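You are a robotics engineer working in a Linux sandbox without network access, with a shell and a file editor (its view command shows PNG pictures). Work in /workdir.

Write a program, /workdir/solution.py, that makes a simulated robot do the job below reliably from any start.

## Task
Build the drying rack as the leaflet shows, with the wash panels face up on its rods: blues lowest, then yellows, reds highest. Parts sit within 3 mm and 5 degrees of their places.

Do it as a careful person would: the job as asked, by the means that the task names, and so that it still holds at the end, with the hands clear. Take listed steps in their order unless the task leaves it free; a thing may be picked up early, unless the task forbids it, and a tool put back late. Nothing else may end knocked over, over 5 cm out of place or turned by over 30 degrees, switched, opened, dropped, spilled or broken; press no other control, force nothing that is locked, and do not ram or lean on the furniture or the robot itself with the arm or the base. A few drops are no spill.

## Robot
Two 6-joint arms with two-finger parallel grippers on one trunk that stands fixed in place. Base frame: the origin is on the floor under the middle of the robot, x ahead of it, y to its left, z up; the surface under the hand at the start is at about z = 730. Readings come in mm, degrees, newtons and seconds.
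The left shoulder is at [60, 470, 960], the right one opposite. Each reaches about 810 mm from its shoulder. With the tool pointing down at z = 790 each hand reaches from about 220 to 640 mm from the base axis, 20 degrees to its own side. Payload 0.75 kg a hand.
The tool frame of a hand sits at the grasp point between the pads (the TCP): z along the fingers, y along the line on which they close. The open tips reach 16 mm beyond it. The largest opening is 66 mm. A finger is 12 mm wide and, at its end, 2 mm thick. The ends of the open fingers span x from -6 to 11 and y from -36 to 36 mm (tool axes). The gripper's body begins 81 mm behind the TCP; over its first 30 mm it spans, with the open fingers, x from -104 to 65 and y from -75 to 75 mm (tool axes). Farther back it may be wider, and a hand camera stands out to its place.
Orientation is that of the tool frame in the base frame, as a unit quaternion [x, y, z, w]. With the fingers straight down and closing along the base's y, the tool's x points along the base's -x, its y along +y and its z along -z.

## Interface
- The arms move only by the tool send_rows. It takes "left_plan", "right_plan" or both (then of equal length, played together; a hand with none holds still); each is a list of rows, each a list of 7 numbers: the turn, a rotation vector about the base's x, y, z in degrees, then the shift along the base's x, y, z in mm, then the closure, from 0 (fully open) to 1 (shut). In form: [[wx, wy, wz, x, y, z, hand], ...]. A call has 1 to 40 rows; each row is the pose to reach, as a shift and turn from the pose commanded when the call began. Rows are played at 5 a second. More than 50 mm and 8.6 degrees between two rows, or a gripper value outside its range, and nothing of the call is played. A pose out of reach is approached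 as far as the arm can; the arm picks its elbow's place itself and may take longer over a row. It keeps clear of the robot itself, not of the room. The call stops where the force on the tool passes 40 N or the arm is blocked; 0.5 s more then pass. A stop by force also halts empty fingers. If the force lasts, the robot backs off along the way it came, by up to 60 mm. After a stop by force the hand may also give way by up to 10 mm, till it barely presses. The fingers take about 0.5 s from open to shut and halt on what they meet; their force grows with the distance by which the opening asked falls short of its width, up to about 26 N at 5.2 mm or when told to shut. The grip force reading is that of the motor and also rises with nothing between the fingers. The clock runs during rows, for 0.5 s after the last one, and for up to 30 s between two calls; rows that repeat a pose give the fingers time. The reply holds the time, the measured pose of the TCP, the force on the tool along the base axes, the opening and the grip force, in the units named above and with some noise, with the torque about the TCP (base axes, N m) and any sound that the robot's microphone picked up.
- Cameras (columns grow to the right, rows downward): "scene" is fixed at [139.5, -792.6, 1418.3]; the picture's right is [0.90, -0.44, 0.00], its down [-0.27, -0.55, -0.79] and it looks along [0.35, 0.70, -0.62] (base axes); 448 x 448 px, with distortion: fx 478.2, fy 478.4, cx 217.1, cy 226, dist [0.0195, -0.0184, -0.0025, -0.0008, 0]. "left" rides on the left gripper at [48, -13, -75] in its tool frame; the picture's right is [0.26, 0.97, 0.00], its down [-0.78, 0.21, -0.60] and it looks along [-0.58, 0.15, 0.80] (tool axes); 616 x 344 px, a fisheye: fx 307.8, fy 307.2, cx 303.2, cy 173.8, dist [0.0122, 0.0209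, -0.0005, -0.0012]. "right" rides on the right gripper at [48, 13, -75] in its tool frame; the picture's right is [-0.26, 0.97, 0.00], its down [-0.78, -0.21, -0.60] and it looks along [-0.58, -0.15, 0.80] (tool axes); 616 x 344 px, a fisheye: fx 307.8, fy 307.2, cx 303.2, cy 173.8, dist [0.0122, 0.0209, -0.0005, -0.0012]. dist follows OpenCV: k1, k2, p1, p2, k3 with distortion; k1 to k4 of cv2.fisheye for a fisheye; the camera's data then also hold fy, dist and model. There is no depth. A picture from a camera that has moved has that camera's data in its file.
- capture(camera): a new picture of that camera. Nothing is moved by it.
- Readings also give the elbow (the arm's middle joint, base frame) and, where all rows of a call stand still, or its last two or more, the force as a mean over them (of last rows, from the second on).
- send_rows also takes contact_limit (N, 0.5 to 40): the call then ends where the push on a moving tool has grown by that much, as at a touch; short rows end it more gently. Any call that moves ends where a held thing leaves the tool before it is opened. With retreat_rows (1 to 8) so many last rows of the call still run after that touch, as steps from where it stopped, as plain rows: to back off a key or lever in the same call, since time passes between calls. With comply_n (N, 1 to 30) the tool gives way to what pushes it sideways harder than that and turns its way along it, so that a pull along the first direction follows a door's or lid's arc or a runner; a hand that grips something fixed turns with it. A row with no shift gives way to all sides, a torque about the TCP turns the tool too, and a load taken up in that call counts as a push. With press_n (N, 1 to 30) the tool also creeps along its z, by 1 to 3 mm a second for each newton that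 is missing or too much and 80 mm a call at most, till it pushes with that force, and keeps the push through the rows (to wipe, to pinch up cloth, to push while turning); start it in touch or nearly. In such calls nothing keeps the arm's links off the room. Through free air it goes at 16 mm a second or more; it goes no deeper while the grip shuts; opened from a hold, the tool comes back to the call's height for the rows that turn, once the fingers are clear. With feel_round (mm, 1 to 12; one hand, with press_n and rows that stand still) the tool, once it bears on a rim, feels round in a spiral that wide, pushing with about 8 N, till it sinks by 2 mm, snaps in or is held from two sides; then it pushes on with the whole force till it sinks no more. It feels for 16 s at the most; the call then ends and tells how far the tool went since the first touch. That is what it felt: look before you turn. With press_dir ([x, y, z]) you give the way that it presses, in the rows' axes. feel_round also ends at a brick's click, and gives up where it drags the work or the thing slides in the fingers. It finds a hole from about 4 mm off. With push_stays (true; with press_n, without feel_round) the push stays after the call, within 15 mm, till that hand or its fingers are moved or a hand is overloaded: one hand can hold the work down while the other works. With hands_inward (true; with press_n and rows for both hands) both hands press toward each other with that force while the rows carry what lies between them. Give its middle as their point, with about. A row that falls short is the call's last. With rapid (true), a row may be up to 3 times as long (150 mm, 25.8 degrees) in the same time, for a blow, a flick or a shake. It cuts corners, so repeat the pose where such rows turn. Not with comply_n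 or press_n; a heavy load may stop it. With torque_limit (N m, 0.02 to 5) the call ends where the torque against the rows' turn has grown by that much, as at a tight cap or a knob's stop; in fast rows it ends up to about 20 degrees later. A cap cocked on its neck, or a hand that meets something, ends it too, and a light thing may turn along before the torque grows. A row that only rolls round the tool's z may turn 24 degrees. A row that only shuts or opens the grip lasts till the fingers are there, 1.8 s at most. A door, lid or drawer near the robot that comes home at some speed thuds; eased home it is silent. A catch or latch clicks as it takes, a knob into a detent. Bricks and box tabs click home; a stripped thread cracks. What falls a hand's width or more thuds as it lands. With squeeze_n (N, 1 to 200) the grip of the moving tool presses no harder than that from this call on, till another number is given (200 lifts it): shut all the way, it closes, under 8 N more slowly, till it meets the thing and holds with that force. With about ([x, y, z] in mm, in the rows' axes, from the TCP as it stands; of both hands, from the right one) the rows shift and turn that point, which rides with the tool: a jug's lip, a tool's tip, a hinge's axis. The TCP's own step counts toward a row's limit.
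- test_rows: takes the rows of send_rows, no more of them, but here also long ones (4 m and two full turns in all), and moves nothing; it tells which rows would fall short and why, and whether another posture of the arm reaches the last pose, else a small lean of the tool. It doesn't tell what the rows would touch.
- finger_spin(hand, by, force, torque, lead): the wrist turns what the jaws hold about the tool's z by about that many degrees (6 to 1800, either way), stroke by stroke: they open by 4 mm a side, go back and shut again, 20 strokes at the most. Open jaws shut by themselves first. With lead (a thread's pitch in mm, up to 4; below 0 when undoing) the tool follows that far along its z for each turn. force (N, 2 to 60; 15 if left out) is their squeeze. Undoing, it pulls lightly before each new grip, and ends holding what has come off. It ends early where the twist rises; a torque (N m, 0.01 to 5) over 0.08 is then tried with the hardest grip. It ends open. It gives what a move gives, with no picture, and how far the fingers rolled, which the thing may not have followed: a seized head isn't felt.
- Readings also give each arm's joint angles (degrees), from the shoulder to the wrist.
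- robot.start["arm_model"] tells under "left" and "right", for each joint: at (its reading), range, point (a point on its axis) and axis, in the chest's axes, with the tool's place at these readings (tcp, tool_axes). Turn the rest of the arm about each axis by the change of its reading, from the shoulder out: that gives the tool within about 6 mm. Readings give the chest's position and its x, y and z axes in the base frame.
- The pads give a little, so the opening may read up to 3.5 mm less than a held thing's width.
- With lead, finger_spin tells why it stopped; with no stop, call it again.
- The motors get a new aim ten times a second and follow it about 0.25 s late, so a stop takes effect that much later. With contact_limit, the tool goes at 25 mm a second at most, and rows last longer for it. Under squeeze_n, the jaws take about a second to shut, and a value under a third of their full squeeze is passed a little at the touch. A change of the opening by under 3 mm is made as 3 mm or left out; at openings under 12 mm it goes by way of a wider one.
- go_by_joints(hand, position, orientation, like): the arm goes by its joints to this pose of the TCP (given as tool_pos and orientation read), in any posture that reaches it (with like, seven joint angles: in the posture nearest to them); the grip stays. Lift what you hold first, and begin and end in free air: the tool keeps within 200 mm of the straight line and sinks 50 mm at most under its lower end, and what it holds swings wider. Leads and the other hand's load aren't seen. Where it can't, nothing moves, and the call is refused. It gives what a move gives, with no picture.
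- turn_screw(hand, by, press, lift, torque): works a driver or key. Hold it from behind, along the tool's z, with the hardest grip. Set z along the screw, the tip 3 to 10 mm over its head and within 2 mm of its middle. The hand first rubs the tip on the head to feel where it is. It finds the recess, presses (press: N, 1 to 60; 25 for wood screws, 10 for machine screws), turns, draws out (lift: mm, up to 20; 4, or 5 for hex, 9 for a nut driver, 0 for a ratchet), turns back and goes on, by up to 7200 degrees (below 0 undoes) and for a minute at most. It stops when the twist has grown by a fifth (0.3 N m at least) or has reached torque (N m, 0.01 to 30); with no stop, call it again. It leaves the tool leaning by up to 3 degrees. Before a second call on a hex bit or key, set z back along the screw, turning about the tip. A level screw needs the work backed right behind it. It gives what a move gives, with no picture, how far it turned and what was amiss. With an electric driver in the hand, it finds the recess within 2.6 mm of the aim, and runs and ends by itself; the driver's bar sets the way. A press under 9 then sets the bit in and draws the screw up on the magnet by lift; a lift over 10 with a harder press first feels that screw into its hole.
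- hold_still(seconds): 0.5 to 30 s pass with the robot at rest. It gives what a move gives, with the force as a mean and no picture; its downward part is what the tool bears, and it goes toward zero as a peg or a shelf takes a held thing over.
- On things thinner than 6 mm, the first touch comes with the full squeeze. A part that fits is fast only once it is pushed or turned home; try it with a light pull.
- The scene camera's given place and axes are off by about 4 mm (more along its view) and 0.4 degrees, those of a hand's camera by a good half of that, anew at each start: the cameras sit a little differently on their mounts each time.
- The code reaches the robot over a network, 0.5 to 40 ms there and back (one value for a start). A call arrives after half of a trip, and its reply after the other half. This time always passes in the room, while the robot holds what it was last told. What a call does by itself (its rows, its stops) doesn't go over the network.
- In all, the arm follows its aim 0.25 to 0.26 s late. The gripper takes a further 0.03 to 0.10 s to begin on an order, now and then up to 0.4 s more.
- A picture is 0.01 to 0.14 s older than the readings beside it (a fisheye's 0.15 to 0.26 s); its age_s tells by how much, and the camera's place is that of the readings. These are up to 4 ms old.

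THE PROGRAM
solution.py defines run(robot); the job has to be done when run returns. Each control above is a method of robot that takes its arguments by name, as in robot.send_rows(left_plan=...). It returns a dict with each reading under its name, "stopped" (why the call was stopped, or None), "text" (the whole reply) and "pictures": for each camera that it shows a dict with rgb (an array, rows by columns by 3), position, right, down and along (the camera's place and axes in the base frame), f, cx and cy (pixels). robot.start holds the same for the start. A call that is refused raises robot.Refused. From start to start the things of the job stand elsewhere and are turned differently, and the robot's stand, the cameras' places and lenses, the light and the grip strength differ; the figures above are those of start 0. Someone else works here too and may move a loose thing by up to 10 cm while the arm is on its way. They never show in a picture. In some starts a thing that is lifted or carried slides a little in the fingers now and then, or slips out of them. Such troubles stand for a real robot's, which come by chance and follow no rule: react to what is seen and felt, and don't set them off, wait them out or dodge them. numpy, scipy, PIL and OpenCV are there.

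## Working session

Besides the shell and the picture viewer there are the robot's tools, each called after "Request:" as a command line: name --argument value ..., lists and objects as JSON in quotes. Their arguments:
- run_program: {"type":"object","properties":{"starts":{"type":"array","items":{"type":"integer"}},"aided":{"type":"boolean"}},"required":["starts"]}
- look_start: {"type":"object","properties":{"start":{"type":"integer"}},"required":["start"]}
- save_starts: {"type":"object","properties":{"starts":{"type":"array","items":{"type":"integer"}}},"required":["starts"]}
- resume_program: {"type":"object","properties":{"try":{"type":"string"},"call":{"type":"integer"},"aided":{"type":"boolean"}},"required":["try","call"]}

Start 0 reads:
time_s: 0.0
left_tool_pos: [323.1, 143.3, 990.6]
left_orientation: [0.002, 1.0, 0.009, -0.007]
left_force: [0.0, -0.1, -0.4]
left_wrist_torque: [0.01, 0.01, -0.01]
left_opening: 66.0
left_grip_force: 0.0
left_joint angles: [51.2, 13.5, 0.0, 85.6, 0.0, 82.2, 50.9]
left_elbow: [139.9, 370.2, 1238.2]
right_tool_pos: [334.7, -112.3, 1036.2]
right_orientation: [-0.003, 1.0, -0.009, -0.007]
right_force: [-0.2, 0.6, -0.1]
right_wrist_torque: [-0.01, -0.01, 0.0]
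right_opening: 66.0
right_grip_force: 0.1
right_joint angles: [52.5, 19.4, 0.0, 68.2, 0.1, 93.7, 52.1]
right_elbow: [155.1, -346.9, 1223.1]
chest position: [0.1, 0.1, 959.9]
chest axes: [[1.0, 0.0, 0.0], [0.0, 1.0, 0.0], [0.0, 0.0, 1.0]]
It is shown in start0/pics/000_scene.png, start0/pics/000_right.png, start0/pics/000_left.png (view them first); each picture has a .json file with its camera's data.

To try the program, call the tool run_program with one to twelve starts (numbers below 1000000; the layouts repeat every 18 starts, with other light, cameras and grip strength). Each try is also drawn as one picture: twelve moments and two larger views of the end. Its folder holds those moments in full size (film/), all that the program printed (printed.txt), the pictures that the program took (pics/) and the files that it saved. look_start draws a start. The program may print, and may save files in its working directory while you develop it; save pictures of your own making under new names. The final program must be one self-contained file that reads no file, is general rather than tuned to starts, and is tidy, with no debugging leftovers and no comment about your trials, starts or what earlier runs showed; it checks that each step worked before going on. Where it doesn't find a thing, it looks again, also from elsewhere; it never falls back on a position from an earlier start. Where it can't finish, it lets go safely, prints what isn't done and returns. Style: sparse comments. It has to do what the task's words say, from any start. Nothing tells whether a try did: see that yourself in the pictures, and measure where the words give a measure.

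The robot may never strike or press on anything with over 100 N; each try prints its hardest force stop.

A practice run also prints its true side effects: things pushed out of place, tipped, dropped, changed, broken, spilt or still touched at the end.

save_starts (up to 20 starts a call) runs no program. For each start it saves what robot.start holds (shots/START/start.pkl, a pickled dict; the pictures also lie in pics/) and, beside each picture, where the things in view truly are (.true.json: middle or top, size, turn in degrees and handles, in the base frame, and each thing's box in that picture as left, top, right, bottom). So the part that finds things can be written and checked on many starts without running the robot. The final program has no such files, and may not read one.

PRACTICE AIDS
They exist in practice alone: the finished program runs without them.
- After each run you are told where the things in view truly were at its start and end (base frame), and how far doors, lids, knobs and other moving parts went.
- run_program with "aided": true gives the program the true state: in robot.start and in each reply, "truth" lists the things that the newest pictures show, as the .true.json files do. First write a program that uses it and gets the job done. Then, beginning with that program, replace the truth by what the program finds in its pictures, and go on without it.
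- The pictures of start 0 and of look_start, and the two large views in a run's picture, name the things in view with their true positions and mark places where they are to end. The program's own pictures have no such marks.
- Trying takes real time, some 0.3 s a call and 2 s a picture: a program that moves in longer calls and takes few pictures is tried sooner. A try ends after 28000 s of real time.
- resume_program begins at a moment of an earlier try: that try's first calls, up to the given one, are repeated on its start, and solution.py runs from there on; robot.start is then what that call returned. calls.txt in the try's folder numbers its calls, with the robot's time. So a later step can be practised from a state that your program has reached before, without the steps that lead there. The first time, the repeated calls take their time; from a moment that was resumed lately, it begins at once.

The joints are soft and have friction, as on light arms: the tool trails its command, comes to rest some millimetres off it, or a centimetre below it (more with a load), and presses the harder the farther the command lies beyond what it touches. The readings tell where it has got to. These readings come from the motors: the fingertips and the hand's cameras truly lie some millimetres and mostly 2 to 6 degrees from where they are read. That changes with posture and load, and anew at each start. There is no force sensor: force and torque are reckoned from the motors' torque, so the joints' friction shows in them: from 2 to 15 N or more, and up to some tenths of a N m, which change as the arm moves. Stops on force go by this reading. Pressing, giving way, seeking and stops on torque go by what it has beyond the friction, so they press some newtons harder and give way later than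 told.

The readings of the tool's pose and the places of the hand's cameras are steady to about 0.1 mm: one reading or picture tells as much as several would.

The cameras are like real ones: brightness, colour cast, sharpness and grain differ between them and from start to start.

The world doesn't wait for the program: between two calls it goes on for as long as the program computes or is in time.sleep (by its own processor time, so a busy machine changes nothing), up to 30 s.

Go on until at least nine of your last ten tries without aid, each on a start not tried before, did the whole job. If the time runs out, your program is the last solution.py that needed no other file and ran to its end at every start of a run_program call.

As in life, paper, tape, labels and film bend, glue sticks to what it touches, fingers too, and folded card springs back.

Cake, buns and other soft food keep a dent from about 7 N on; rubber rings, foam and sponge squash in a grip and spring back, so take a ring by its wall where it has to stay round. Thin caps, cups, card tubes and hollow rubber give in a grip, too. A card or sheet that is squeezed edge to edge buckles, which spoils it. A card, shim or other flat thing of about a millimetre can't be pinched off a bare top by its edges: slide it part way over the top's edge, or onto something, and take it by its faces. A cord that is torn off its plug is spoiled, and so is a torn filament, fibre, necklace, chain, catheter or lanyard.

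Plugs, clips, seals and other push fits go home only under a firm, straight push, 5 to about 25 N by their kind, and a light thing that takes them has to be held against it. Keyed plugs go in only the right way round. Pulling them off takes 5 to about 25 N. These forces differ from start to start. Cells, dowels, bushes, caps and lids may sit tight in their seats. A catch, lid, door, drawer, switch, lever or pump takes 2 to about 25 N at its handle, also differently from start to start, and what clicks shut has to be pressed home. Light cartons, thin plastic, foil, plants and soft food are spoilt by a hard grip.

```bash
cd /workdir; ls -laR . | head -60; for f in start0/pics/*.json; do echo $f; cat $f; echo; done; nproc; free -g; python3 -V
```

```text
.:
total 16
drwxr-xr-x  4 agent agent 4096 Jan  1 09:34 .
drwxr-xr-x 22 root  root  4096 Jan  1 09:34 ..
drwxr-xr-x  2 agent agent 4096 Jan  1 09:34 pics
drwxr-xr-x  3 agent agent 4096 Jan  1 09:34 start0

./pics:
total 8
drwxr-xr-x 2 agent agent 4096 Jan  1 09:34 .
drwxr-xr-x 4 agent agent 4096 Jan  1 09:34 ..

./start0:
total 12
drwxr-xr-x 3 agent agent 4096 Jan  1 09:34 .
drwxr-xr-x 4 agent agent 4096 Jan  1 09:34 ..
drwxr-xr-x 2 agent agent 4096 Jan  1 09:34 pics

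./start0/pics:
total 972
drwxr-xr-x 2 agent agent   4096 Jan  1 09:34 .
drwxr-xr-x 3 agent agent   4096 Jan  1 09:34 ..
-rw-r--r-- 1 agent agent    273 Jan  1  1970 000_left.json
-rw-r--r-- 1 agent agent 307070 Jan  1  1970 000_left.png
-rw-r--r-- 1 agent agent    272 Jan  1  1970 000_right.json
-rw-r--r-- 1 agent agent 318580 Jan  1  1970 000_right.png
-rw-r--r-- 1 agent agent    276 Jan  1  1970 000_scene.json
-rw-r--r-- 1 agent agent 345656 Jan  1  1970 000_scene.png
start0/pics/000_left.json
{"position": [276.7, 129.5, 1065.9], "right": [-0.2526, 0.9674, 0.0187], "down": [0.7845, 0.1934, 0.5891], "along": [0.5663, 0.1635, -0.8078], "f": 307.8, "cx": 303.2, "cy": 173.8, "fy": 307.2, "dist": [0.0122, 0.0209, -0.0005, -0.0012], "model": "fisheye", "age_s": 0.203}
start0/pics/000_right.json
{"position": [287.9, -99.1, 1110.8], "right": [0.25, 0.968, -0.0218], "down": [0.7853, -0.1895, 0.5894], "along": [0.5664, -0.1645, -0.8075], "f": 307.8, "cx": 303.2, "cy": 173.8, "fy": 307.2, "dist": [0.0122, 0.0209, -0.0005, -0.0012], "model": "fisheye", "age_s": 0.208}
start0/pics/000_scene.json
{"position": [139.5, -792.6, 1418.3], "right": [0.8967, -0.4426, 0.0], "down": [-0.2738, -0.5546, -0.7858], "along": [0.3478, 0.7047, -0.6184], "f": 478.2, "cx": 217.1, "cy": 226.0, "fy": 478.4, "dist": [0.0195, -0.0184, -0.0025, -0.0008, 0], "model": "radial", "age_s": 0.03}
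2
               total        used        free      shared  buff/cache   available
Mem:               3           0           3           0           0           3
Swap:              0           0           0
Python 3.13.15
```

View /workdir/start0/pics/000_scene.png

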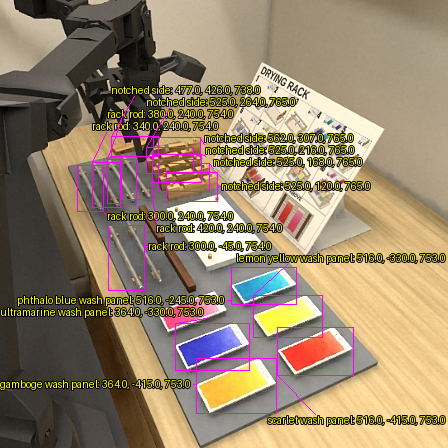

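View /workdir/start0/pics/000_left.png

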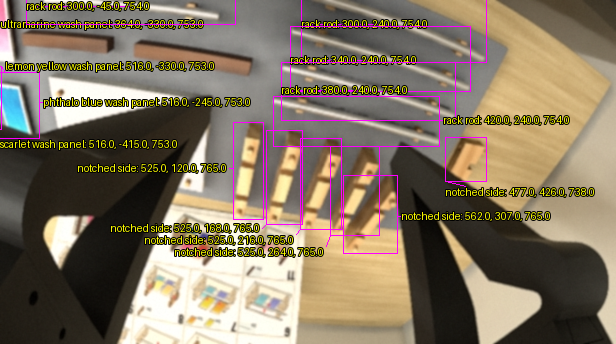

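View /workdir/start0/pics/000_right.png

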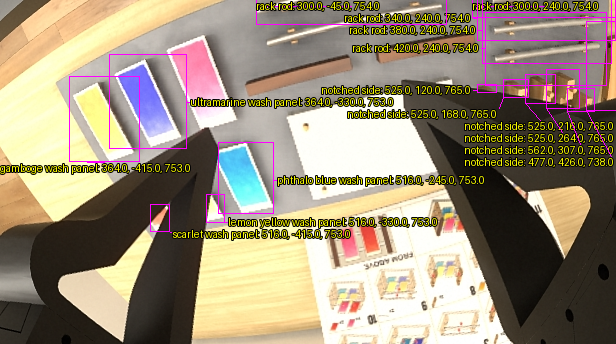

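Request:
save_starts --starts '[0,1,2,3,4,5,6,7,8,9,10,11,12,13,14,15,16,17]'

```text
shots/0: start.pkl, pics/000_scene.true.json, pics/000_right.true.json, pics/000_left.true.json
shots/1: start.pkl, pics/000_scene.true.json, pics/000_right.true.json, pics/000_left.true.json
shots/2: start.pkl, pics/000_scene.true.json, pics/000_right.true.json, pics/000_left.true.json
shots/3: start.pkl, pics/000_scene.true.json, pics/000_right.true.json, pics/000_left.true.json
shots/4: start.pkl, pics/000_scene.true.json, pics/000_right.true.json, pics/000_left.true.json
shots/5: start.pkl, pics/000_scene.true.json, pics/000_right.true.json, pics/000_left.true.json
shots/6: start.pkl, pics/000_scene.true.json, pics/000_right.true.json, pics/000_left.true.json
shots/7: start.pkl, pics/000_scene.true.json, pics/000_right.true.json, pics/000_left.true.json
shots/8: start.pkl, pics/000_scene.true.json, pics/000_right.true.json, pics/000_left.true.json
shots/9: start.pkl, pics/000_scene.true.json, pics/000_right.true.json, pics/000_left.true.json
shots/10: start.pkl, pics/000_scene.true.json, pics/000_right.true.json, pics/000_left.true.json
shots/11: start.pkl, pics/000_scene.true.json, pics/000_right.true.json, pics/000_left.true.json
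shots/12: start.pkl, pics/000_scene.true.json, pics/000_right.true.json, pics/000_left.true.json
shots/13: start.pkl, pics/000_scene.true.json, pics/000_right.true.json, pics/000_left.true.json
shots/14: start.pkl, pics/000_scene.true.json, pics/000_right.true.json, pics/000_left.true.json
shots/15: start.pkl, pics/000_scene.true.json, pics/000_right.true.json, pics/000_left.true.json
shots/16: start.pkl, pics/000_scene.true.json, pics/000_right.true.json, pics/000_left.true.json
shots/17: start.pkl, pics/000_scene.true.json, pics/000_right.true.json, pics/000_left.true.json
```

```bash
cd /workdir; ls -la shots/0 shots/0/pics; cat shots/0/pics/000_scene.true.json; echo; python3 -c "
import pickle
d=pickle.load(open('shots/0/start.pkl','rb'))
for k,v in d.items():
    if k=='pictures':
        for c,p in v.items():
            print(c,{kk:(vv if kk!='rgb' else vv.shape) for kk,vv in p.items()})
    else: print(k,repr(v))
"; pip list 2>/dev/null
```

```text
shots/0:
total 1848
drwxr-xr-x  3 agent agent    4096 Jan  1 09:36 .
drwxr-xr-x 20 agent agent    4096 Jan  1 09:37 ..
drwxr-xr-x  2 agent agent    4096 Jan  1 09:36 pics
-rw-r--r--  1 agent agent 1878507 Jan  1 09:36 start.pkl

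shots/0/pics:
total 948
drwxr-xr-x 2 agent agent   4096 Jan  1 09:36 .
drwxr-xr-x 3 agent agent   4096 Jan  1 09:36 ..
-rw-r--r-- 1 agent agent    273 Jan  1  1970 000_left.json
-rw-r--r-- 1 agent agent 287316 Jan  1  1970 000_left.png
-rw-r--r-- 1 agent agent   2757 Jan  1  1970 000_left.true.json
-rw-r--r-- 1 agent agent    272 Jan  1  1970 000_right.json
-rw-r--r-- 1 agent agent 308595 Jan  1  1970 000_right.png
-rw-r--r-- 1 agent agent   2784 Jan  1  1970 000_right.true.json
-rw-r--r-- 1 agent agent    276 Jan  1  1970 000_scene.json
-rw-r--r-- 1 agent agent 335167 Jan  1  1970 000_scene.png
-rw-r--r-- 1 agent agent   2799 Jan  1  1970 000_scene.true.json
{"time_s": 0.0, "things": [{"name": "notched side", "centre": [525.0, 120.0, 765.0], "size": [16.0, 130.0, 47.0], "yaw": -90.0, "tilt": 0, "foot_top_z": [742.0, 789.0], "box": [166, 172, 217, 201]}, {"name": "rack rod", "centre": [300.0, 240.0, 754.0], "size": [212.0, 10.0, 10.0], "yaw": -90.0, "tilt": 6, "foot_top_z": [748.0, 759.0], "box": [77, 165, 103, 211]}, {"name": "ultramarine wash panel", "centre": [364.0, -330.0, 753.0], "size": [52.0, 116.0, 4.0], "yaw": -90.0, "tilt": 0, "foot_top_z": [751.0, 755.0], "box": [175, 323, 249, 370]}, {"name": "notched side", "centre": [525.0, 168.0, 765.0], "size": [16.0, 130.0, 47.0], "yaw": -90.0, "tilt": 0, "foot_top_z": [742.0, 789.0], "box": [158, 163, 209, 191]}, {"name": "rack rod", "centre": [340.0, 240.0, 754.0], "size": [212.0, 10.0, 10.0], "yaw": -90.0, "tilt": 6, "foot_top_z": [748.0, 759.0], "box": [92, 162, 120, 207]}, {"name": "phthalo blue wash panel", "centre": [516.0, -245.0, 753.0], "size": [52.0, 116.0, 4.0], "yaw": -90.0, "tilt": 0, "foot_top_z": [751.0, 755.0], "box": [231, 267, 296, 304]}, {"name": "notched side", "centre": [525.0, 216.0, 765.0], "size":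 [16.0, 130.0, 47.0], "yaw": -90.0, "tilt": 0, "foot_top_z": [742.0, 789.0], "box": [152, 154, 201, 182]}, {"name": "rack rod", "centre": [380.0, 240.0, 754.0], "size": [212.0, 10.0, 10.0], "yaw": -90.0, "tilt": 6, "foot_top_z": [748.0, 759.0], "box": [107, 159, 136, 203]}, {"name": "gamboge wash panel", "centre": [364.0, -415.0, 753.0], "size": [52.0, 116.0, 4.0], "yaw": -90.0, "tilt": 0, "foot_top_z": [751.0, 755.0], "box": [196, 358, 276, 413]}, {"name": "notched side", "centre": [525.0, 264.0, 765.0], "size": [16.0, 130.0, 47.0], "yaw": -90.0, "tilt": 0, "foot_top_z": [742.0, 789.0], "box": [146, 147, 193, 173]}, {"name": "rack rod", "centre": [420.0, 240.0, 754.0], "size": [212.0, 10.0, 10.0], "yaw": -90.0, "tilt": 6, "foot_top_z": [748.0, 759.0], "box": [121, 156, 152, 199]}, {"name": "lemon yellow wash panel", "centre": [516.0, -330.0, 753.0], "size": [52.0, 116.0, 4.0], "yaw": -90.0, "tilt": 0, "foot_top_z": [751.0, 755.0], "box": [253, 295, 322, 337]}, {"name": "notched side", "centre": [562.0, 307.0, 765.0], "size": [16.0, 130.0, 47.0], "yaw": 83.0, "tilt": 0, "foot_top_z": [742.0, 789.0], "box": [153, 137, 200, 159]}, {"name": "rack rod", "centre": [300.0, -45.0, 754.0], "size": [212.0, 10.0, 10.0], "yaw": -90.0, "tilt": 6, "foot_top_z": [748.0, 759.0], "box": [108, 225, 144, 290]}, {"name": "scarlet wash panel", "centre": [516.0, -415.0, 753.0], "size": [52.0, 116.0, 4.0], "yaw": -90.0, "tilt": 0, "foot_top_z": [751.0, 755.0], "box": [277, 327, 353, 375]}, {"name": "notched side", "centre": [477.0, 426.0, 738.0], "size": [16.0, 130.0, 47.0], "yaw": 6.0, "tilt": 90, "foot_top_z": [730.0, 746.0], "box": [111, 136, 158, 156]}]}
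stopped None
text 'time_s: 0.0\nleft_tool_pos: [323.1, 143.3, 990.6]\nleft_orientation: [0.002, 1.0, 0.009, -0.007]\nleft_force: [0.0, -0.1, -0.4]\nleft_wrist_torque: [0.01, 0.01, -0.01]\nleft_opening: 66.0\nleft_grip_force: 0.0\nleft_joint angles: [51.2, 13.5, 0.0, 85.6, 0.0, 82.2, 50.9]\nleft_elbow: [139.9, 370.2, 1238.2]\nright_tool_pos: [334.7, -112.3, 1036.2]\nright_orientation: [-0.003, 1.0, -0.009, -0.007]\nright_force: [-0.2, 0.6, -0.1]\nright_wrist_torque: [-0.01, -0.01, 0.0]\nright_opening: 66.0\nright_grip_force: 0.1\nright_joint angles: [52.5, 19.4, 0.0, 68.2, 0.1, 93.7, 52.1]\nright_elbow: [155.1, -346.9, 1223.1]\nchest position: [0.1, 0.1, 959.9]\nchest axes: [[1.0, 0.0, 0.0], [0.0, 1.0, 0.0], [0.0, 0.0, 1.0]]'
time_s 0.0
left_tool_pos [323.1, 143.3, 990.6]
left_orientation [0.002, 1.0, 0.009, -0.007]
left_force [0.0, -0.1, -0.4]
left_wrist_torque [0.01, 0.01, -0.01]
left_opening 66.0
left_grip_force 0.0
left_joint angles [51.2, 13.5, 0.0, 85.6, 0.0, 82.2, 50.9]
left_elbow [139.9, 370.2, 1238.2]
right_tool_pos [334.7, -112.3, 1036.2]
right_orientation [-0.003, 1.0, -0.009, -0.007]
right_force [-0.2, 0.6, -0.1]
right_wrist_torque [-0.01, -0.01, 0.0]
right_opening 66.0
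right_grip_force 0.1
right_joint angles [52.5, 19.4, 0.0, 68.2, 0.1, 93.7, 52.1]
right_elbow [155.1, -346.9, 1223.1]
chest position [0.1, 0.1, 959.9]
chest axes [[1.0, 0.0, 0.0], [0.0, 1.0, 0.0], [0.0, 0.0, 1.0]]
scene {'position': array([ 139.5, -792.6, 1418.3]), 'right': array([ 0.8967, -0.4426,  0.    ]), 'down': array([-0.2738, -0.5546, -0.7858]), 'along': array([ 0.3478,  0.7047, -0.6184]), 'f': 478.2, 'cx': 217.1, 'cy': 226.0, 'fy': 478.4, 'dist': array([ 0.0195, -0.0184, -0.0025, -0.0008,  0.    ]), 'model': 'radial', 'age_s': 0.03, 'rgb': (448, 448, 3)}
right {'position': array([ 287.9,  -99.1, 1110.8]), 'right': array([ 0.25  ,  0.968 , -0.0218]), 'down': array([ 0.7853, -0.1895,  0.5894]), 'along': array([ 0.5664, -0.1645, -0.8075]), 'f': 307.8, 'cx': 303.2, 'cy': 173.8, 'fy': 307.2, 'dist': array([ 0.0122,  0.0209, -0.0005, -0.0012]), 'model': 'fisheye', 'age_s': 0.208, 'rgb': (344, 616, 3)}
left {'position': array([ 276.7,  129.5, 1065.9]), 'right': array([-0.2526,  0.9674,  0.0187]), 'down': array([0.7845, 0.1934, 0.5891]), 'along': array([ 0.5663,  0.1635, -0.8078]), 'f': 307.8, 'cx': 303.2, 'cy': 173.8, 'fy': 307.2, 'dist': array([ 0.0122,  0.0209, -0.0005, -0.0012]), 'model': 'fisheye', 'age_s': 0.203, 'rgb': (344, 616, 3)}
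arm_model {'left': {'at': [51.17, 13.48, 0.0, 85.62, 0.02, 82.19, 50.88], 'range': [[-175.0, 175.0], [-104.0, 70.0], [0.0, 0.0], [2.0, 178.0], [-175.0, 175.0], [-105.0, 126.0], [-175.0, 175.0]], 'point': [[60.0, 470.0, -48.0], [60.0, 470.0, 0.0], [60.0, 470.0, 0.0], [140.2, 370.4, 277.9], [264.0, 216.6, 246.2], [325.9, 139.7, 230.4], [324.4, 141.5, 125.7]], 'axis': [[0.0, 0.0, -1.0], [0.779, 0.6271, 0.0], [0.0, 0.0, 0.0], [0.779, 0.6271, 0.0], [-0.6192, 0.7692, 0.1582], [0.7789, 0.6271, -0.0004], [0.0144, -0.0173, 0.9997]], 'slides': [False, False, False, False, False, False, False], 'tcp': [323.1, 143.1, 30.7], 'tool_axes': [[-0.9999, 0.0039, 0.0137], [0.0042, 0.9998, 0.0172], [-0.0136, 0.0173, -0.9998]]}, 'right': {'at': [52.46, 19.37, 0.0, 68.19, 0.05, 93.75, 52.1], 'range': [[-175.0, 175.0], [-104.0, 70.0], [0.0, 0.0], [2.0, 178.0], [-175.0, 175.0], [-105.0, 126.0], [-175.0, 175.0]], 'point': [[60.0, -470.0, -48.1], [60.0, -470.0, 0.0], [60.0, -470.0, 0.0], [154.9, -346.5, 263.3], [276.6, -188.1, 271.8], [337.5, -108.9, 276.0], [336.0, -110.7, 171.3]], 'axis': [[0.0, 0.0, 1.0], [-0.7929, 0.6093, 0.0], [0.0, 0.0, 0.0], [-0.7929, 0.6093, 0.0], [0.6088, 0.7922, 0.0426], [-0.7929, 0.6093, 0.0009], [-0.0146, -0.0175, -0.9997]], 'slides': [False, False, False, False, False, False, False], 'tcp': [334.7, -112.4, 76.3], 'tool_axes': [[-0.9999, -0.0054, 0.0139], [-0.0056, 0.9998, -0.0175], [-0.0138, -0.0175, -0.9998]]}}
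```

```bash
cd /workdir; mkdir -p v; python3 -c "
import cv2,numpy as np,scipy,PIL
print(cv2.__version__,np.__version__,scipy.__version__)
ims=[cv2.imread(f'shots/{i}/pics/000_scene.png') for i in range(18)]
for k in range(2):
    g=np.vstack([np.hstack(ims[k*9+r*3:k*9+r*3+3]) for r in range(3)])
    cv2.imwrite(f'v/sc{k}.png',g)
cv2.imwrite('v/s0.png',cv2.resize(ims[0],None,fx=3,fy=3,interpolation=cv2.INTER_CUBIC))
"
```

```text
4.12.0 2.3.5 1.16.1
```

View /workdir/v/s0.png

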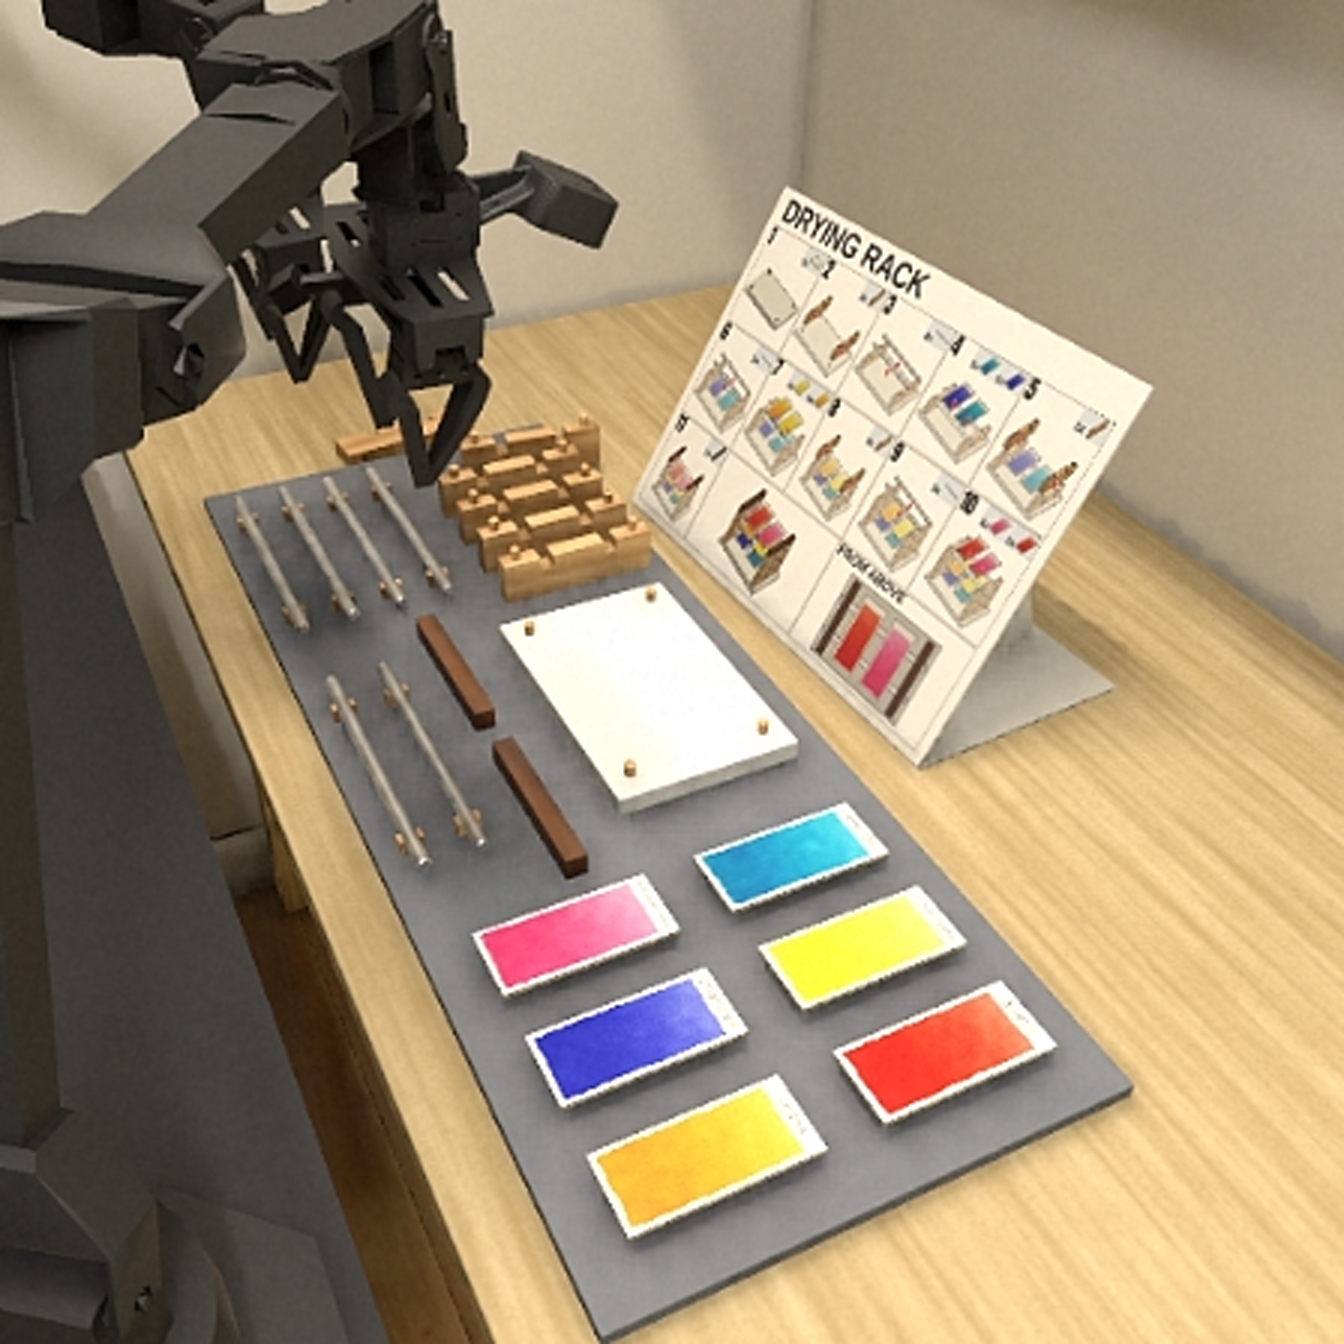

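View /workdir/v/sc0.png

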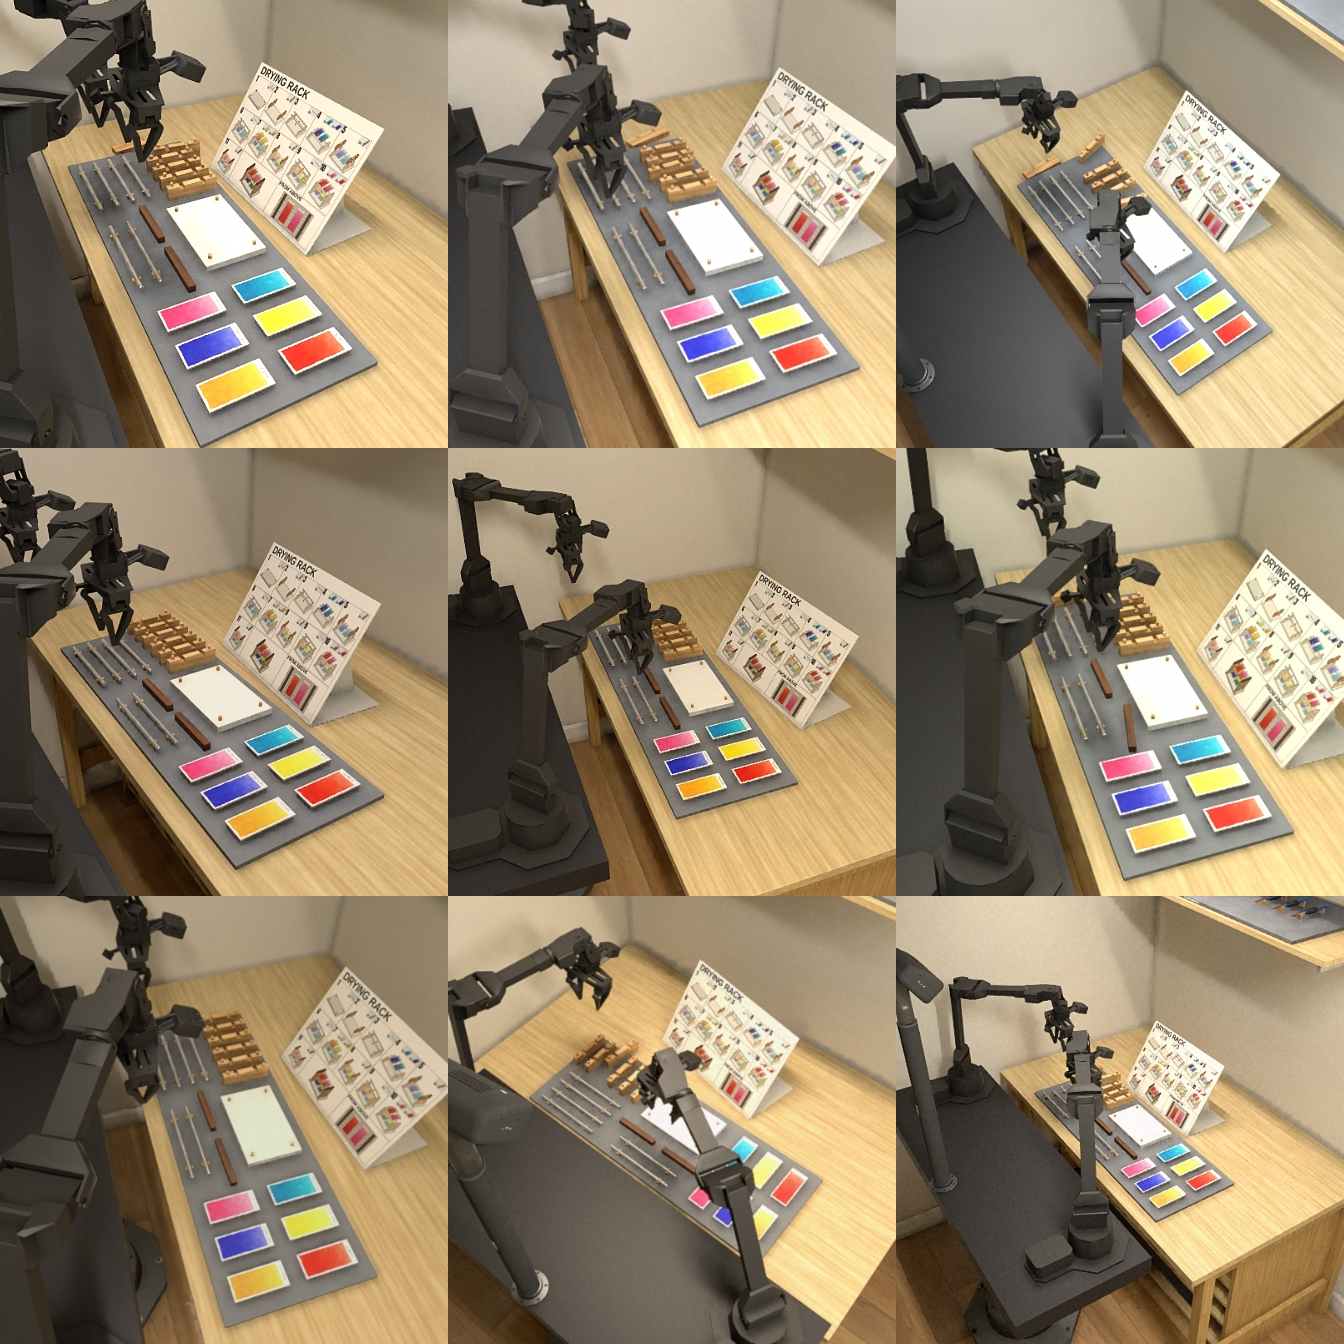

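View /workdir/v/sc1.png

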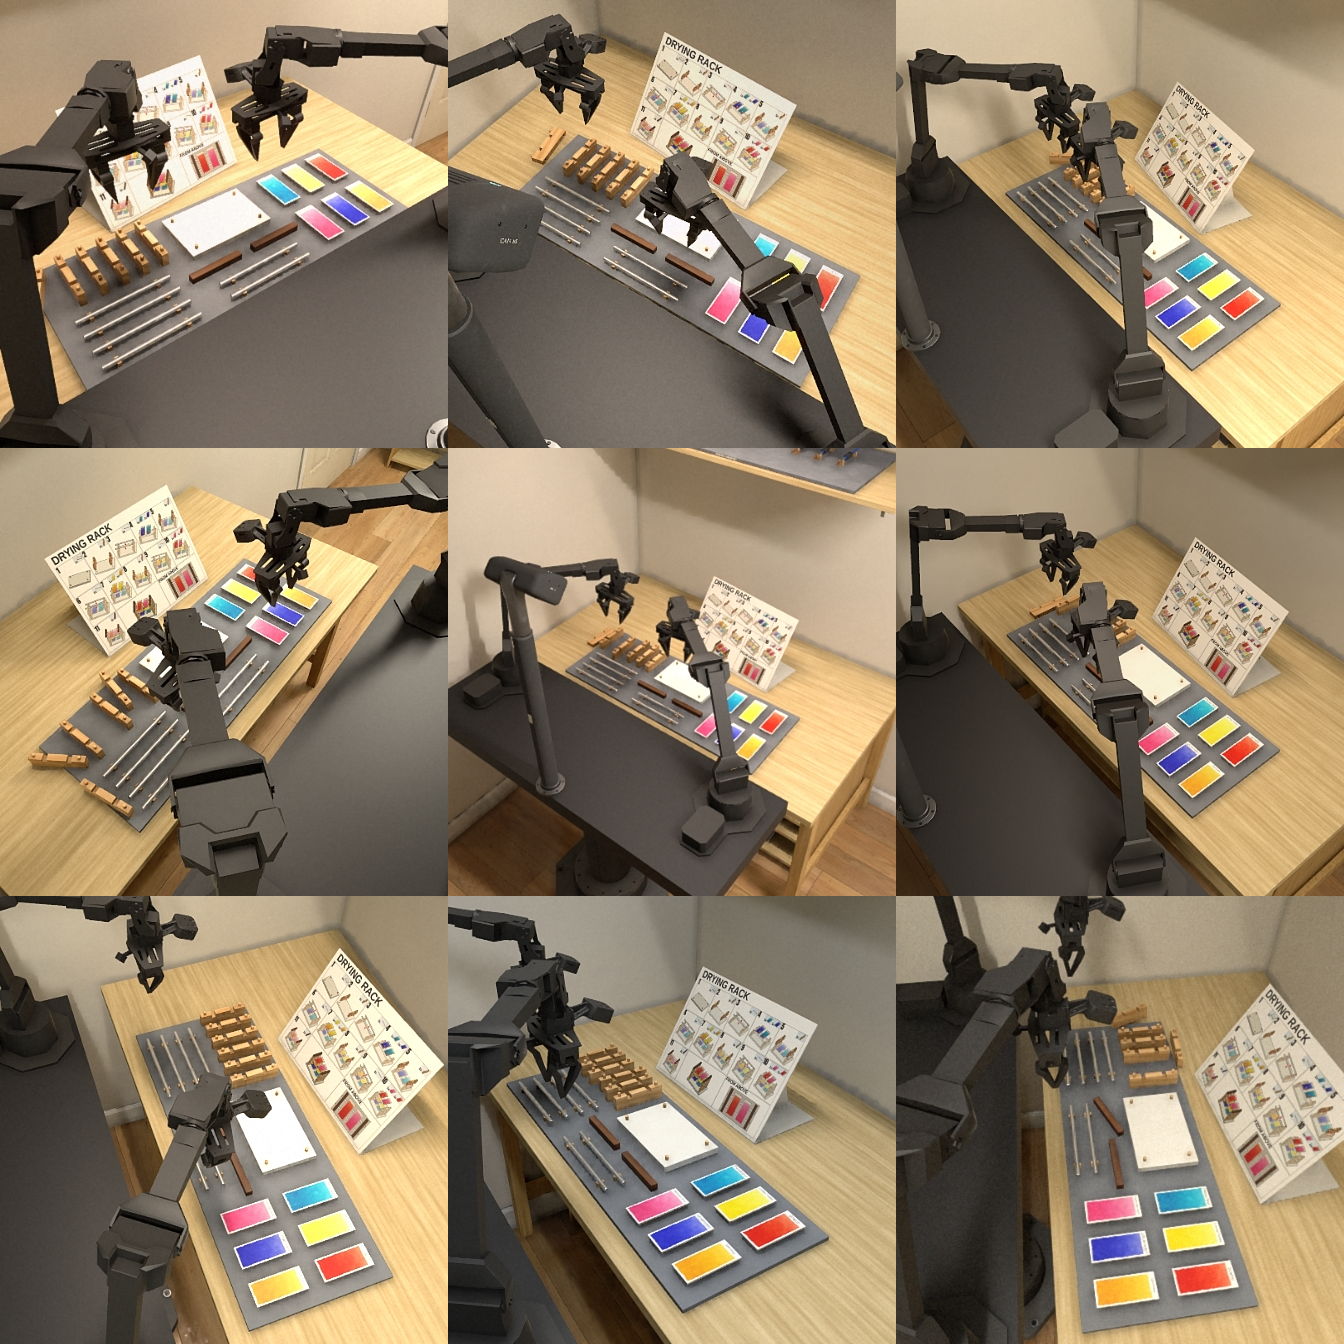

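```bash
cd /workdir; python3 -c "
import json,pickle
for i in range(18):
    seen={}
    for c in ['scene','left','right']:
        d=json.load(open(f'shots/{i}/pics/000_{c}.true.json'))
        for k in d:
            if k not in('time_s','things'): print('EXTRA',k,d[k])
        for t in d['things']:
            seen[(t['name'],tuple(t['centre']))]=t
    s=pickle.load(open(f'shots/{i}/start.pkl','rb'))
    print('==',i,s['chest position'],s['left_tool_pos'],s['right_tool_pos'], s['arm_model']['left']['point'][1],s['arm_model']['right']['point'][1])
    out={}
    for (n,c),t in sorted(seen.items()):
        out.setdefault(n.replace(' wash panel',''),[]).append('(%d,%d,%d y%d t%d)'%(*c,t['yaw'],t['tilt']))
        ex=[k for k in t if k not in ('name','centre','size','yaw','tilt','foot_top_z','box')]
        if ex: print(n,{k:t[k] for k in ex})
    print('  side',' '.join(out.pop('notched side',[])))
    r=out.pop('rack rod',[])
    if i<6: 
      print('  rod',' '.join(r))
      print('  ',' '.join(n[:5]+v[0] for n,v in out.items()))
    else: print('  ',len(r),r[:1],list(out.items())[:1], len(out))
"
```

```text
== 0 [0.1, 0.1, 959.9] [323.1, 143.3, 990.6] [334.7, -112.3, 1036.2] [60.0, 470.0, 0.0] [60.0, -470.0, 0.0]
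  side (477,426,738 y6 t90) (525,120,765 y-90 t0) (525,168,765 y-90 t0) (525,216,765 y-90 t0) (525,264,765 y-90 t0) (562,307,765 y83 t0)
  rod (300,-45,754 y-90 t6) (300,240,754 y-90 t6) (340,240,754 y-90 t6) (380,240,754 y-90 t6) (420,240,754 y-90 t6)
   gambo(364,-415,753 y-90 t0) lemon(516,-330,753 y-90 t0) phtha(516,-245,753 y-90 t0) scarl(516,-415,753 y-90 t0) ultra(364,-330,753 y-90 t0)
== 1 [-0.1, 0.0, 960.2] [407.3, 254.0, 1025.1] [336.3, -106.4, 1017.5] [60.0, 470.0, 0.0] [60.0, -470.0, 0.0]
  side (613,224,765 y95 t0) (621,428,738 y20 t90) (625,120,765 y-90 t0) (625,168,765 y-90 t0) (625,264,765 y-90 t0) (625,312,765 y-90 t0)
  rod (400,-45,754 y-90 t6) (400,240,754 y-90 t6) (440,240,754 y-90 t6) (480,240,754 y-90 t6) (520,240,754 y-90 t6)
   gambo(464,-415,753 y-90 t0) lemon(616,-330,753 y-90 t0) phtha(616,-245,753 y-90 t0) scarl(616,-415,753 y-90 t0) ultra(464,-330,753 y-90 t0)
== 2 [-0.0, 0.1, 960.0] [375.4, 358.8, 1015.7] [350.2, -22.8, 953.0] [60.0, 470.0, 0.0] [60.0, -470.0, 0.0]
  side (431,511,738 y-178 t90) (570,208,765 y-105 t0) (575,268,765 y-90 t0) (575,316,765 y-90 t0) (575,364,765 y-90 t0) (608,472,765 y-69 t0)
  rod (350,55,754 y-90 t6) (350,340,754 y-90 t6) (390,340,754 y-90 t6) (430,340,754 y-90 t6) (470,340,754 y-90 t6)
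   gambo(414,-315,753 y-90 t0) lemon(566,-230,753 y-90 t0) phtha(566,-145,753 y-90 t0) scarl(566,-315,753 y-90 t0) ultra(414,-230,753 y-90 t0)
== 3 [0.1, 0.1, 960.1] [260.5, 127.7, 1079.7] [327.4, -131.9, 1036.3] [60.0, 470.0, 0.0] [60.0, -470.0, 0.0]
  side (625,120,765 y-90 t0) (625,168,765 y-90 t0) (625,216,765 y-90 t0) (625,264,765 y-90 t0) (625,312,765 y-90 t0) (625,360,765 y-90 t0)
  rod (400,-45,754 y-90 t6) (400,240,754 y-90 t6) (440,240,754 y-90 t6) (480,240,754 y-90 t6) (520,240,754 y-90 t6)
   gambo(464,-415,753 y-90 t0) lemon(616,-330,753 y-90 t0) phtha(616,-245,753 y-90 t0) scarl(616,-415,753 y-90 t0) ultra(464,-330,753 y-90 t0)
== 4 [0.1, 0.1, 960.0] [304.2, 182.2, 1074.9] [375.0, -183.2, 998.1] [60.0, 470.0, 0.0] [60.0, -470.0, 0.0]
  side (625,120,765 y-90 t0) (625,168,765 y-90 t0) (625,216,765 y-90 t0) (625,264,765 y-90 t0) (625,312,765 y-90 t0) (625,360,765 y-90 t0)
  rod (400,-45,754 y-90 t6) (400,240,754 y-90 t6) (440,240,754 y-90 t6) (480,240,754 y-90 t6) (520,240,754 y-90 t6)
   gambo(464,-415,753 y-90 t0) lemon(616,-330,753 y-90 t0) phtha(616,-245,753 y-90 t0) scarl(616,-415,753 y-90 t0) ultra(464,-330,753 y-90 t0)
== 5 [-0.1, -0.1, 960.0] [312.2, 167.1, 1065.6] [326.8, -133.7, 1008.4] [60.0, 470.0, 0.0] [60.0, -470.0, 0.0]
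  side (378,384,765 y99 t0) (525,120,765 y-90 t0) (525,168,765 y-90 t0) (525,216,765 y-90 t0) (525,264,765 y-90 t0) (525,312,765 y-90 t0)
  rod (300,-45,754 y-90 t6) (300,240,754 y-90 t6) (340,240,754 y-90 t6) (380,240,754 y-90 t6) (420,240,754 y-90 t6)
   gambo(364,-415,753 y-90 t0) lemon(516,-330,753 y-90 t0) phtha(516,-245,753 y-90 t0) scarl(516,-415,753 y-90 t0) ultra(364,-330,753 y-90 t0)
== 6 [0.1, 0.1, 960.0] [334.8, 250.9, 1055.2] [279.6, -71.3, 1073.0] [60.0, 470.0, 0.0] [60.0, -470.0, 0.0]
  side (575,170,765 y-90 t0) (575,218,765 y-90 t0) (575,266,765 y-90 t0) (575,314,765 y-90 t0) (575,362,765 y-90 t0) (575,410,765 y-90 t0)
   5 ['(350,5,754 y-90 t6)'] [('gamboge', ['(414,-365,753 y-90 t0)'])] 5
== 7 [-0.0, -0.0, 960.2] [432.8, 379.2, 1063.3] [287.3, -7.0, 1032.5] [60.0, 470.0, 0.0] [60.0, -470.0, 0.0]
  side (475,220,765 y-90 t0) (475,268,765 y-90 t0) (475,316,765 y-90 t0) (475,412,765 y-90 t0) (475,460,765 y-90 t0) (530,368,765 y-97 t0)
   5 ['(250,55,754 y-90 t6)'] [('gamboge', ['(314,-315,753 y-90 t0)'])] 5
== 8 [0.0, 0.2, 960.0] [350.5, 228.4, 1066.5] [282.2, -55.7, 1038.7] [60.0, 470.0, 0.0] [60.0, -470.0, 0.0]
  side (572,470,738 y-86 t90) (575,170,765 y-90 t0) (575,218,765 y-90 t0) (575,266,765 y-90 t0) (575,410,765 y-90 t0) (611,334,765 y81 t0)
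   5 ['(350,5,754 y-90 t6)'] [('gamboge', ['(414,-365,753 y-90 t0)'])] 5
== 9 [-0.1, 0.1, 960.1] [374.3, 185.0, 1013.2] [340.4, -88.6, 1013.8] [60.0, 470.0, 0.0] [60.0, -470.0, 0.0]
  side (468,383,765 y65 t0) (475,120,765 y-90 t0) (475,168,765 y-90 t0) (475,216,765 y-90 t0) (475,264,765 y-90 t0) (475,312,765 y-90 t0)
   5 ['(250,-45,754 y-90 t6)'] [('gamboge', ['(314,-415,753 y-90 t0)'])] 5
== 10 [-0.0, -0.1, 960.1] [362.2, 344.7, 1071.3] [284.0, 34.9, 952.2] [60.0, 470.0, 0.0] [60.0, -470.0, 0.0]
  side (475,270,765 y-90 t0) (475,318,765 y-90 t0) (475,366,765 y-90 t0) (475,414,765 y-90 t0) (475,462,765 y-90 t0) (475,583,738 y-139 t90)
   5 ['(250,105,754 y-90 t6)'] [('gamboge', ['(314,-265,753 y-90 t0)'])] 5
== 11 [-0.1, -0.1, 960.0] [312.8, 165.9, 1068.4] [283.2, -55.2, 1081.9] [60.0, 470.0, 0.0] [60.0, -470.0, 0.0]
  side (525,170,765 y-90 t0) (525,218,765 y-90 t0) (525,266,765 y-90 t0) (525,314,765 y-90 t0) (525,362,765 y-90 t0) (527,433,765 y-130 t0)
   5 ['(300,5,754 y-90 t6)'] [('gamboge', ['(364,-365,753 y-90 t0)'])] 5
== 12 [0.1, 0.0, 959.9] [352.7, 224.9, 994.8] [341.0, -87.6, 1025.1] [60.0, 470.0, 0.0] [60.0, -470.0, 0.0]
  side (425,426,765 y98 t0) (575,170,765 y-90 t0) (575,266,765 y-90 t0) (575,362,765 y-90 t0) (576,431,765 y124 t0) (610,215,765 y78 t0)
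   5 ['(350,5,754 y-90 t6)'] [('gamboge', ['(414,-365,753 y-90 t0)'])] 5
== 13 [0.1, -0.1, 960.1] [354.2, 221.8, 1046.5] [348.3, -47.5, 1010.5] [60.0, 470.0, 0.0] [60.0, -470.0, 0.0]
  side (505,327,765 y91 t0) (523,475,738 y179 t90) (525,170,765 y-90 t0) (525,218,765 y-90 t0) (525,266,765 y-90 t0) (525,410,765 y-90 t0)
   5 ['(300,5,754 y-90 t6)'] [('gamboge', ['(364,-365,753 y-90 t0)'])] 5
== 14 [-0.1, -0.1, 960.1] [425.1, 304.4, 1002.0] [286.6, -28.1, 1045.4] [60.0, 470.0, 0.0] [60.0, -470.0, 0.0]
  side (510,520,738 y89 t90) (575,220,765 y-90 t0) (575,268,765 y-90 t0) (575,316,765 y-90 t0) (575,364,765 y-90 t0) (575,460,765 y-90 t0)
   5 ['(350,55,754 y-90 t6)'] [('gamboge', ['(414,-315,753 y-90 t0)'])] 5
== 15 [0.0, 0.0, 960.1] [345.1, 329.8, 1069.6] [342.9, -80.9, 978.0] [60.0, 470.0, 0.0] [60.0, -470.0, 0.0]
  side (575,220,765 y-90 t0) (575,268,765 y-90 t0) (575,316,765 y-90 t0) (575,364,765 y-90 t0) (575,412,765 y-90 t0) (575,460,765 y-90 t0)
   5 ['(350,55,754 y-90 t6)'] [('gamboge', ['(414,-315,753 y-90 t0)'])] 5
== 16 [-0.2, -0.1, 959.9] [418.0, 228.0, 977.7] [333.0, -116.8, 1013.4] [60.0, 470.0, 0.0] [60.0, -470.0, 0.0]
  side (625,120,765 y-90 t0) (625,168,765 y-90 t0) (625,264,765 y-90 t0) (625,312,765 y-90 t0) (625,360,765 y-90 t0) (633,214,765 y86 t0)
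   5 ['(400,-45,754 y-90 t6)'] [('gamboge', ['(464,-415,753 y-90 t0)'])] 5
== 17 [0.0, -0.0, 960.1] [334.1, 251.5, 1065.7] [280.0, -69.4, 1048.0] [60.0, 470.0, 0.0] [60.0, -470.0, 0.0]
  side (509,456,761 y-60 t13) (525,170,765 y-90 t0) (525,266,765 y-90 t0) (525,314,765 y-90 t0) (525,362,765 y-90 t0) (620,296,753 y-4 t0)
   5 ['(300,5,754 y-90 t6)'] [('gamboge', ['(364,-365,753 y-90 t0)'])] 5
```

Request:
look_start --start 2

```text
time_s: 0.0
left_tool_pos: [375.4, 358.8, 1015.7]
left_orientation: [0.001, 1.0, 0.003, -0.01]
left_force: [0.4, 0.2, 0.4]
left_wrist_torque: [-0.01, 0.0, 0.04]
left_opening: 66.1
left_grip_force: 0.1
left_joint angles: [19.4, -3.3, 0.0, 102.4, 0.0, 82.1, 19.3]
left_elbow: [100.0, 456.1, 1263.0]
right_tool_pos: [350.2, -22.8, 953.0]
right_orientation: [-0.005, 1.0, -0.01, -0.007]
right_force: [-0.1, 0.7, 0.2]
right_wrist_torque: [-0.02, -0.01, 0.02]
right_opening: 66.1
right_grip_force: 0.0
right_joint angles: [57.0, 39.8, 0.0, 50.1, 0.1, 91.5, 56.5]
right_elbow: [190.1, -270.1, 1152.1]
chest position: [-0.0, 0.1, 960.0]
chest axes: [[1.0, 0.0, 0.0], [0.0, 1.0, 0.0], [0.0, 0.0, 1.0]]
pictures: runs/002_start2/pics/000_scene.png, runs/002_start2/pics/000_right.png, runs/002_start2/pics/000_left.png
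```

View /workdir/runs/002_start2/pics/000_left.png

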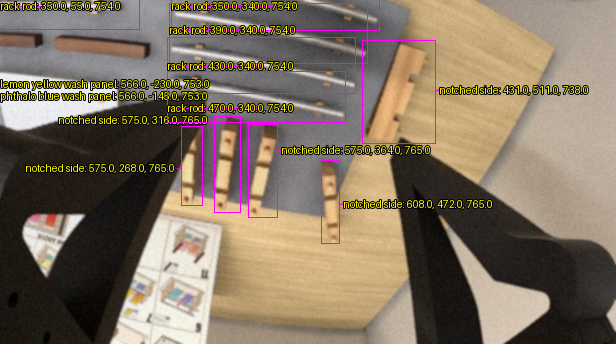

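```bash
cd /workdir; ls -R runs; python3 -c "
import cv2,numpy as np
ims=[cv2.imread(f'shots/{i}/pics/000_left.png') for i in [0,2,5,8,12,17]]
cv2.imwrite('v/l.png',np.vstack([np.hstack(ims[r*2:r*2+2]) for r in range(3)]))
ims=[cv2.imread(f'shots/{i}/pics/000_right.png') for i in [0,2,5,10,12,17]]
cv2.imwrite('v/r.png',np.vstack([np.hstack(ims[r*2:r*2+2]) for r in range(3)]))
"
```

```text
runs:
002_start2

runs/002_start2:
pics

runs/002_start2/pics:
000_left.json
000_left.png
000_right.json
000_right.png
000_scene.json
000_scene.png
```

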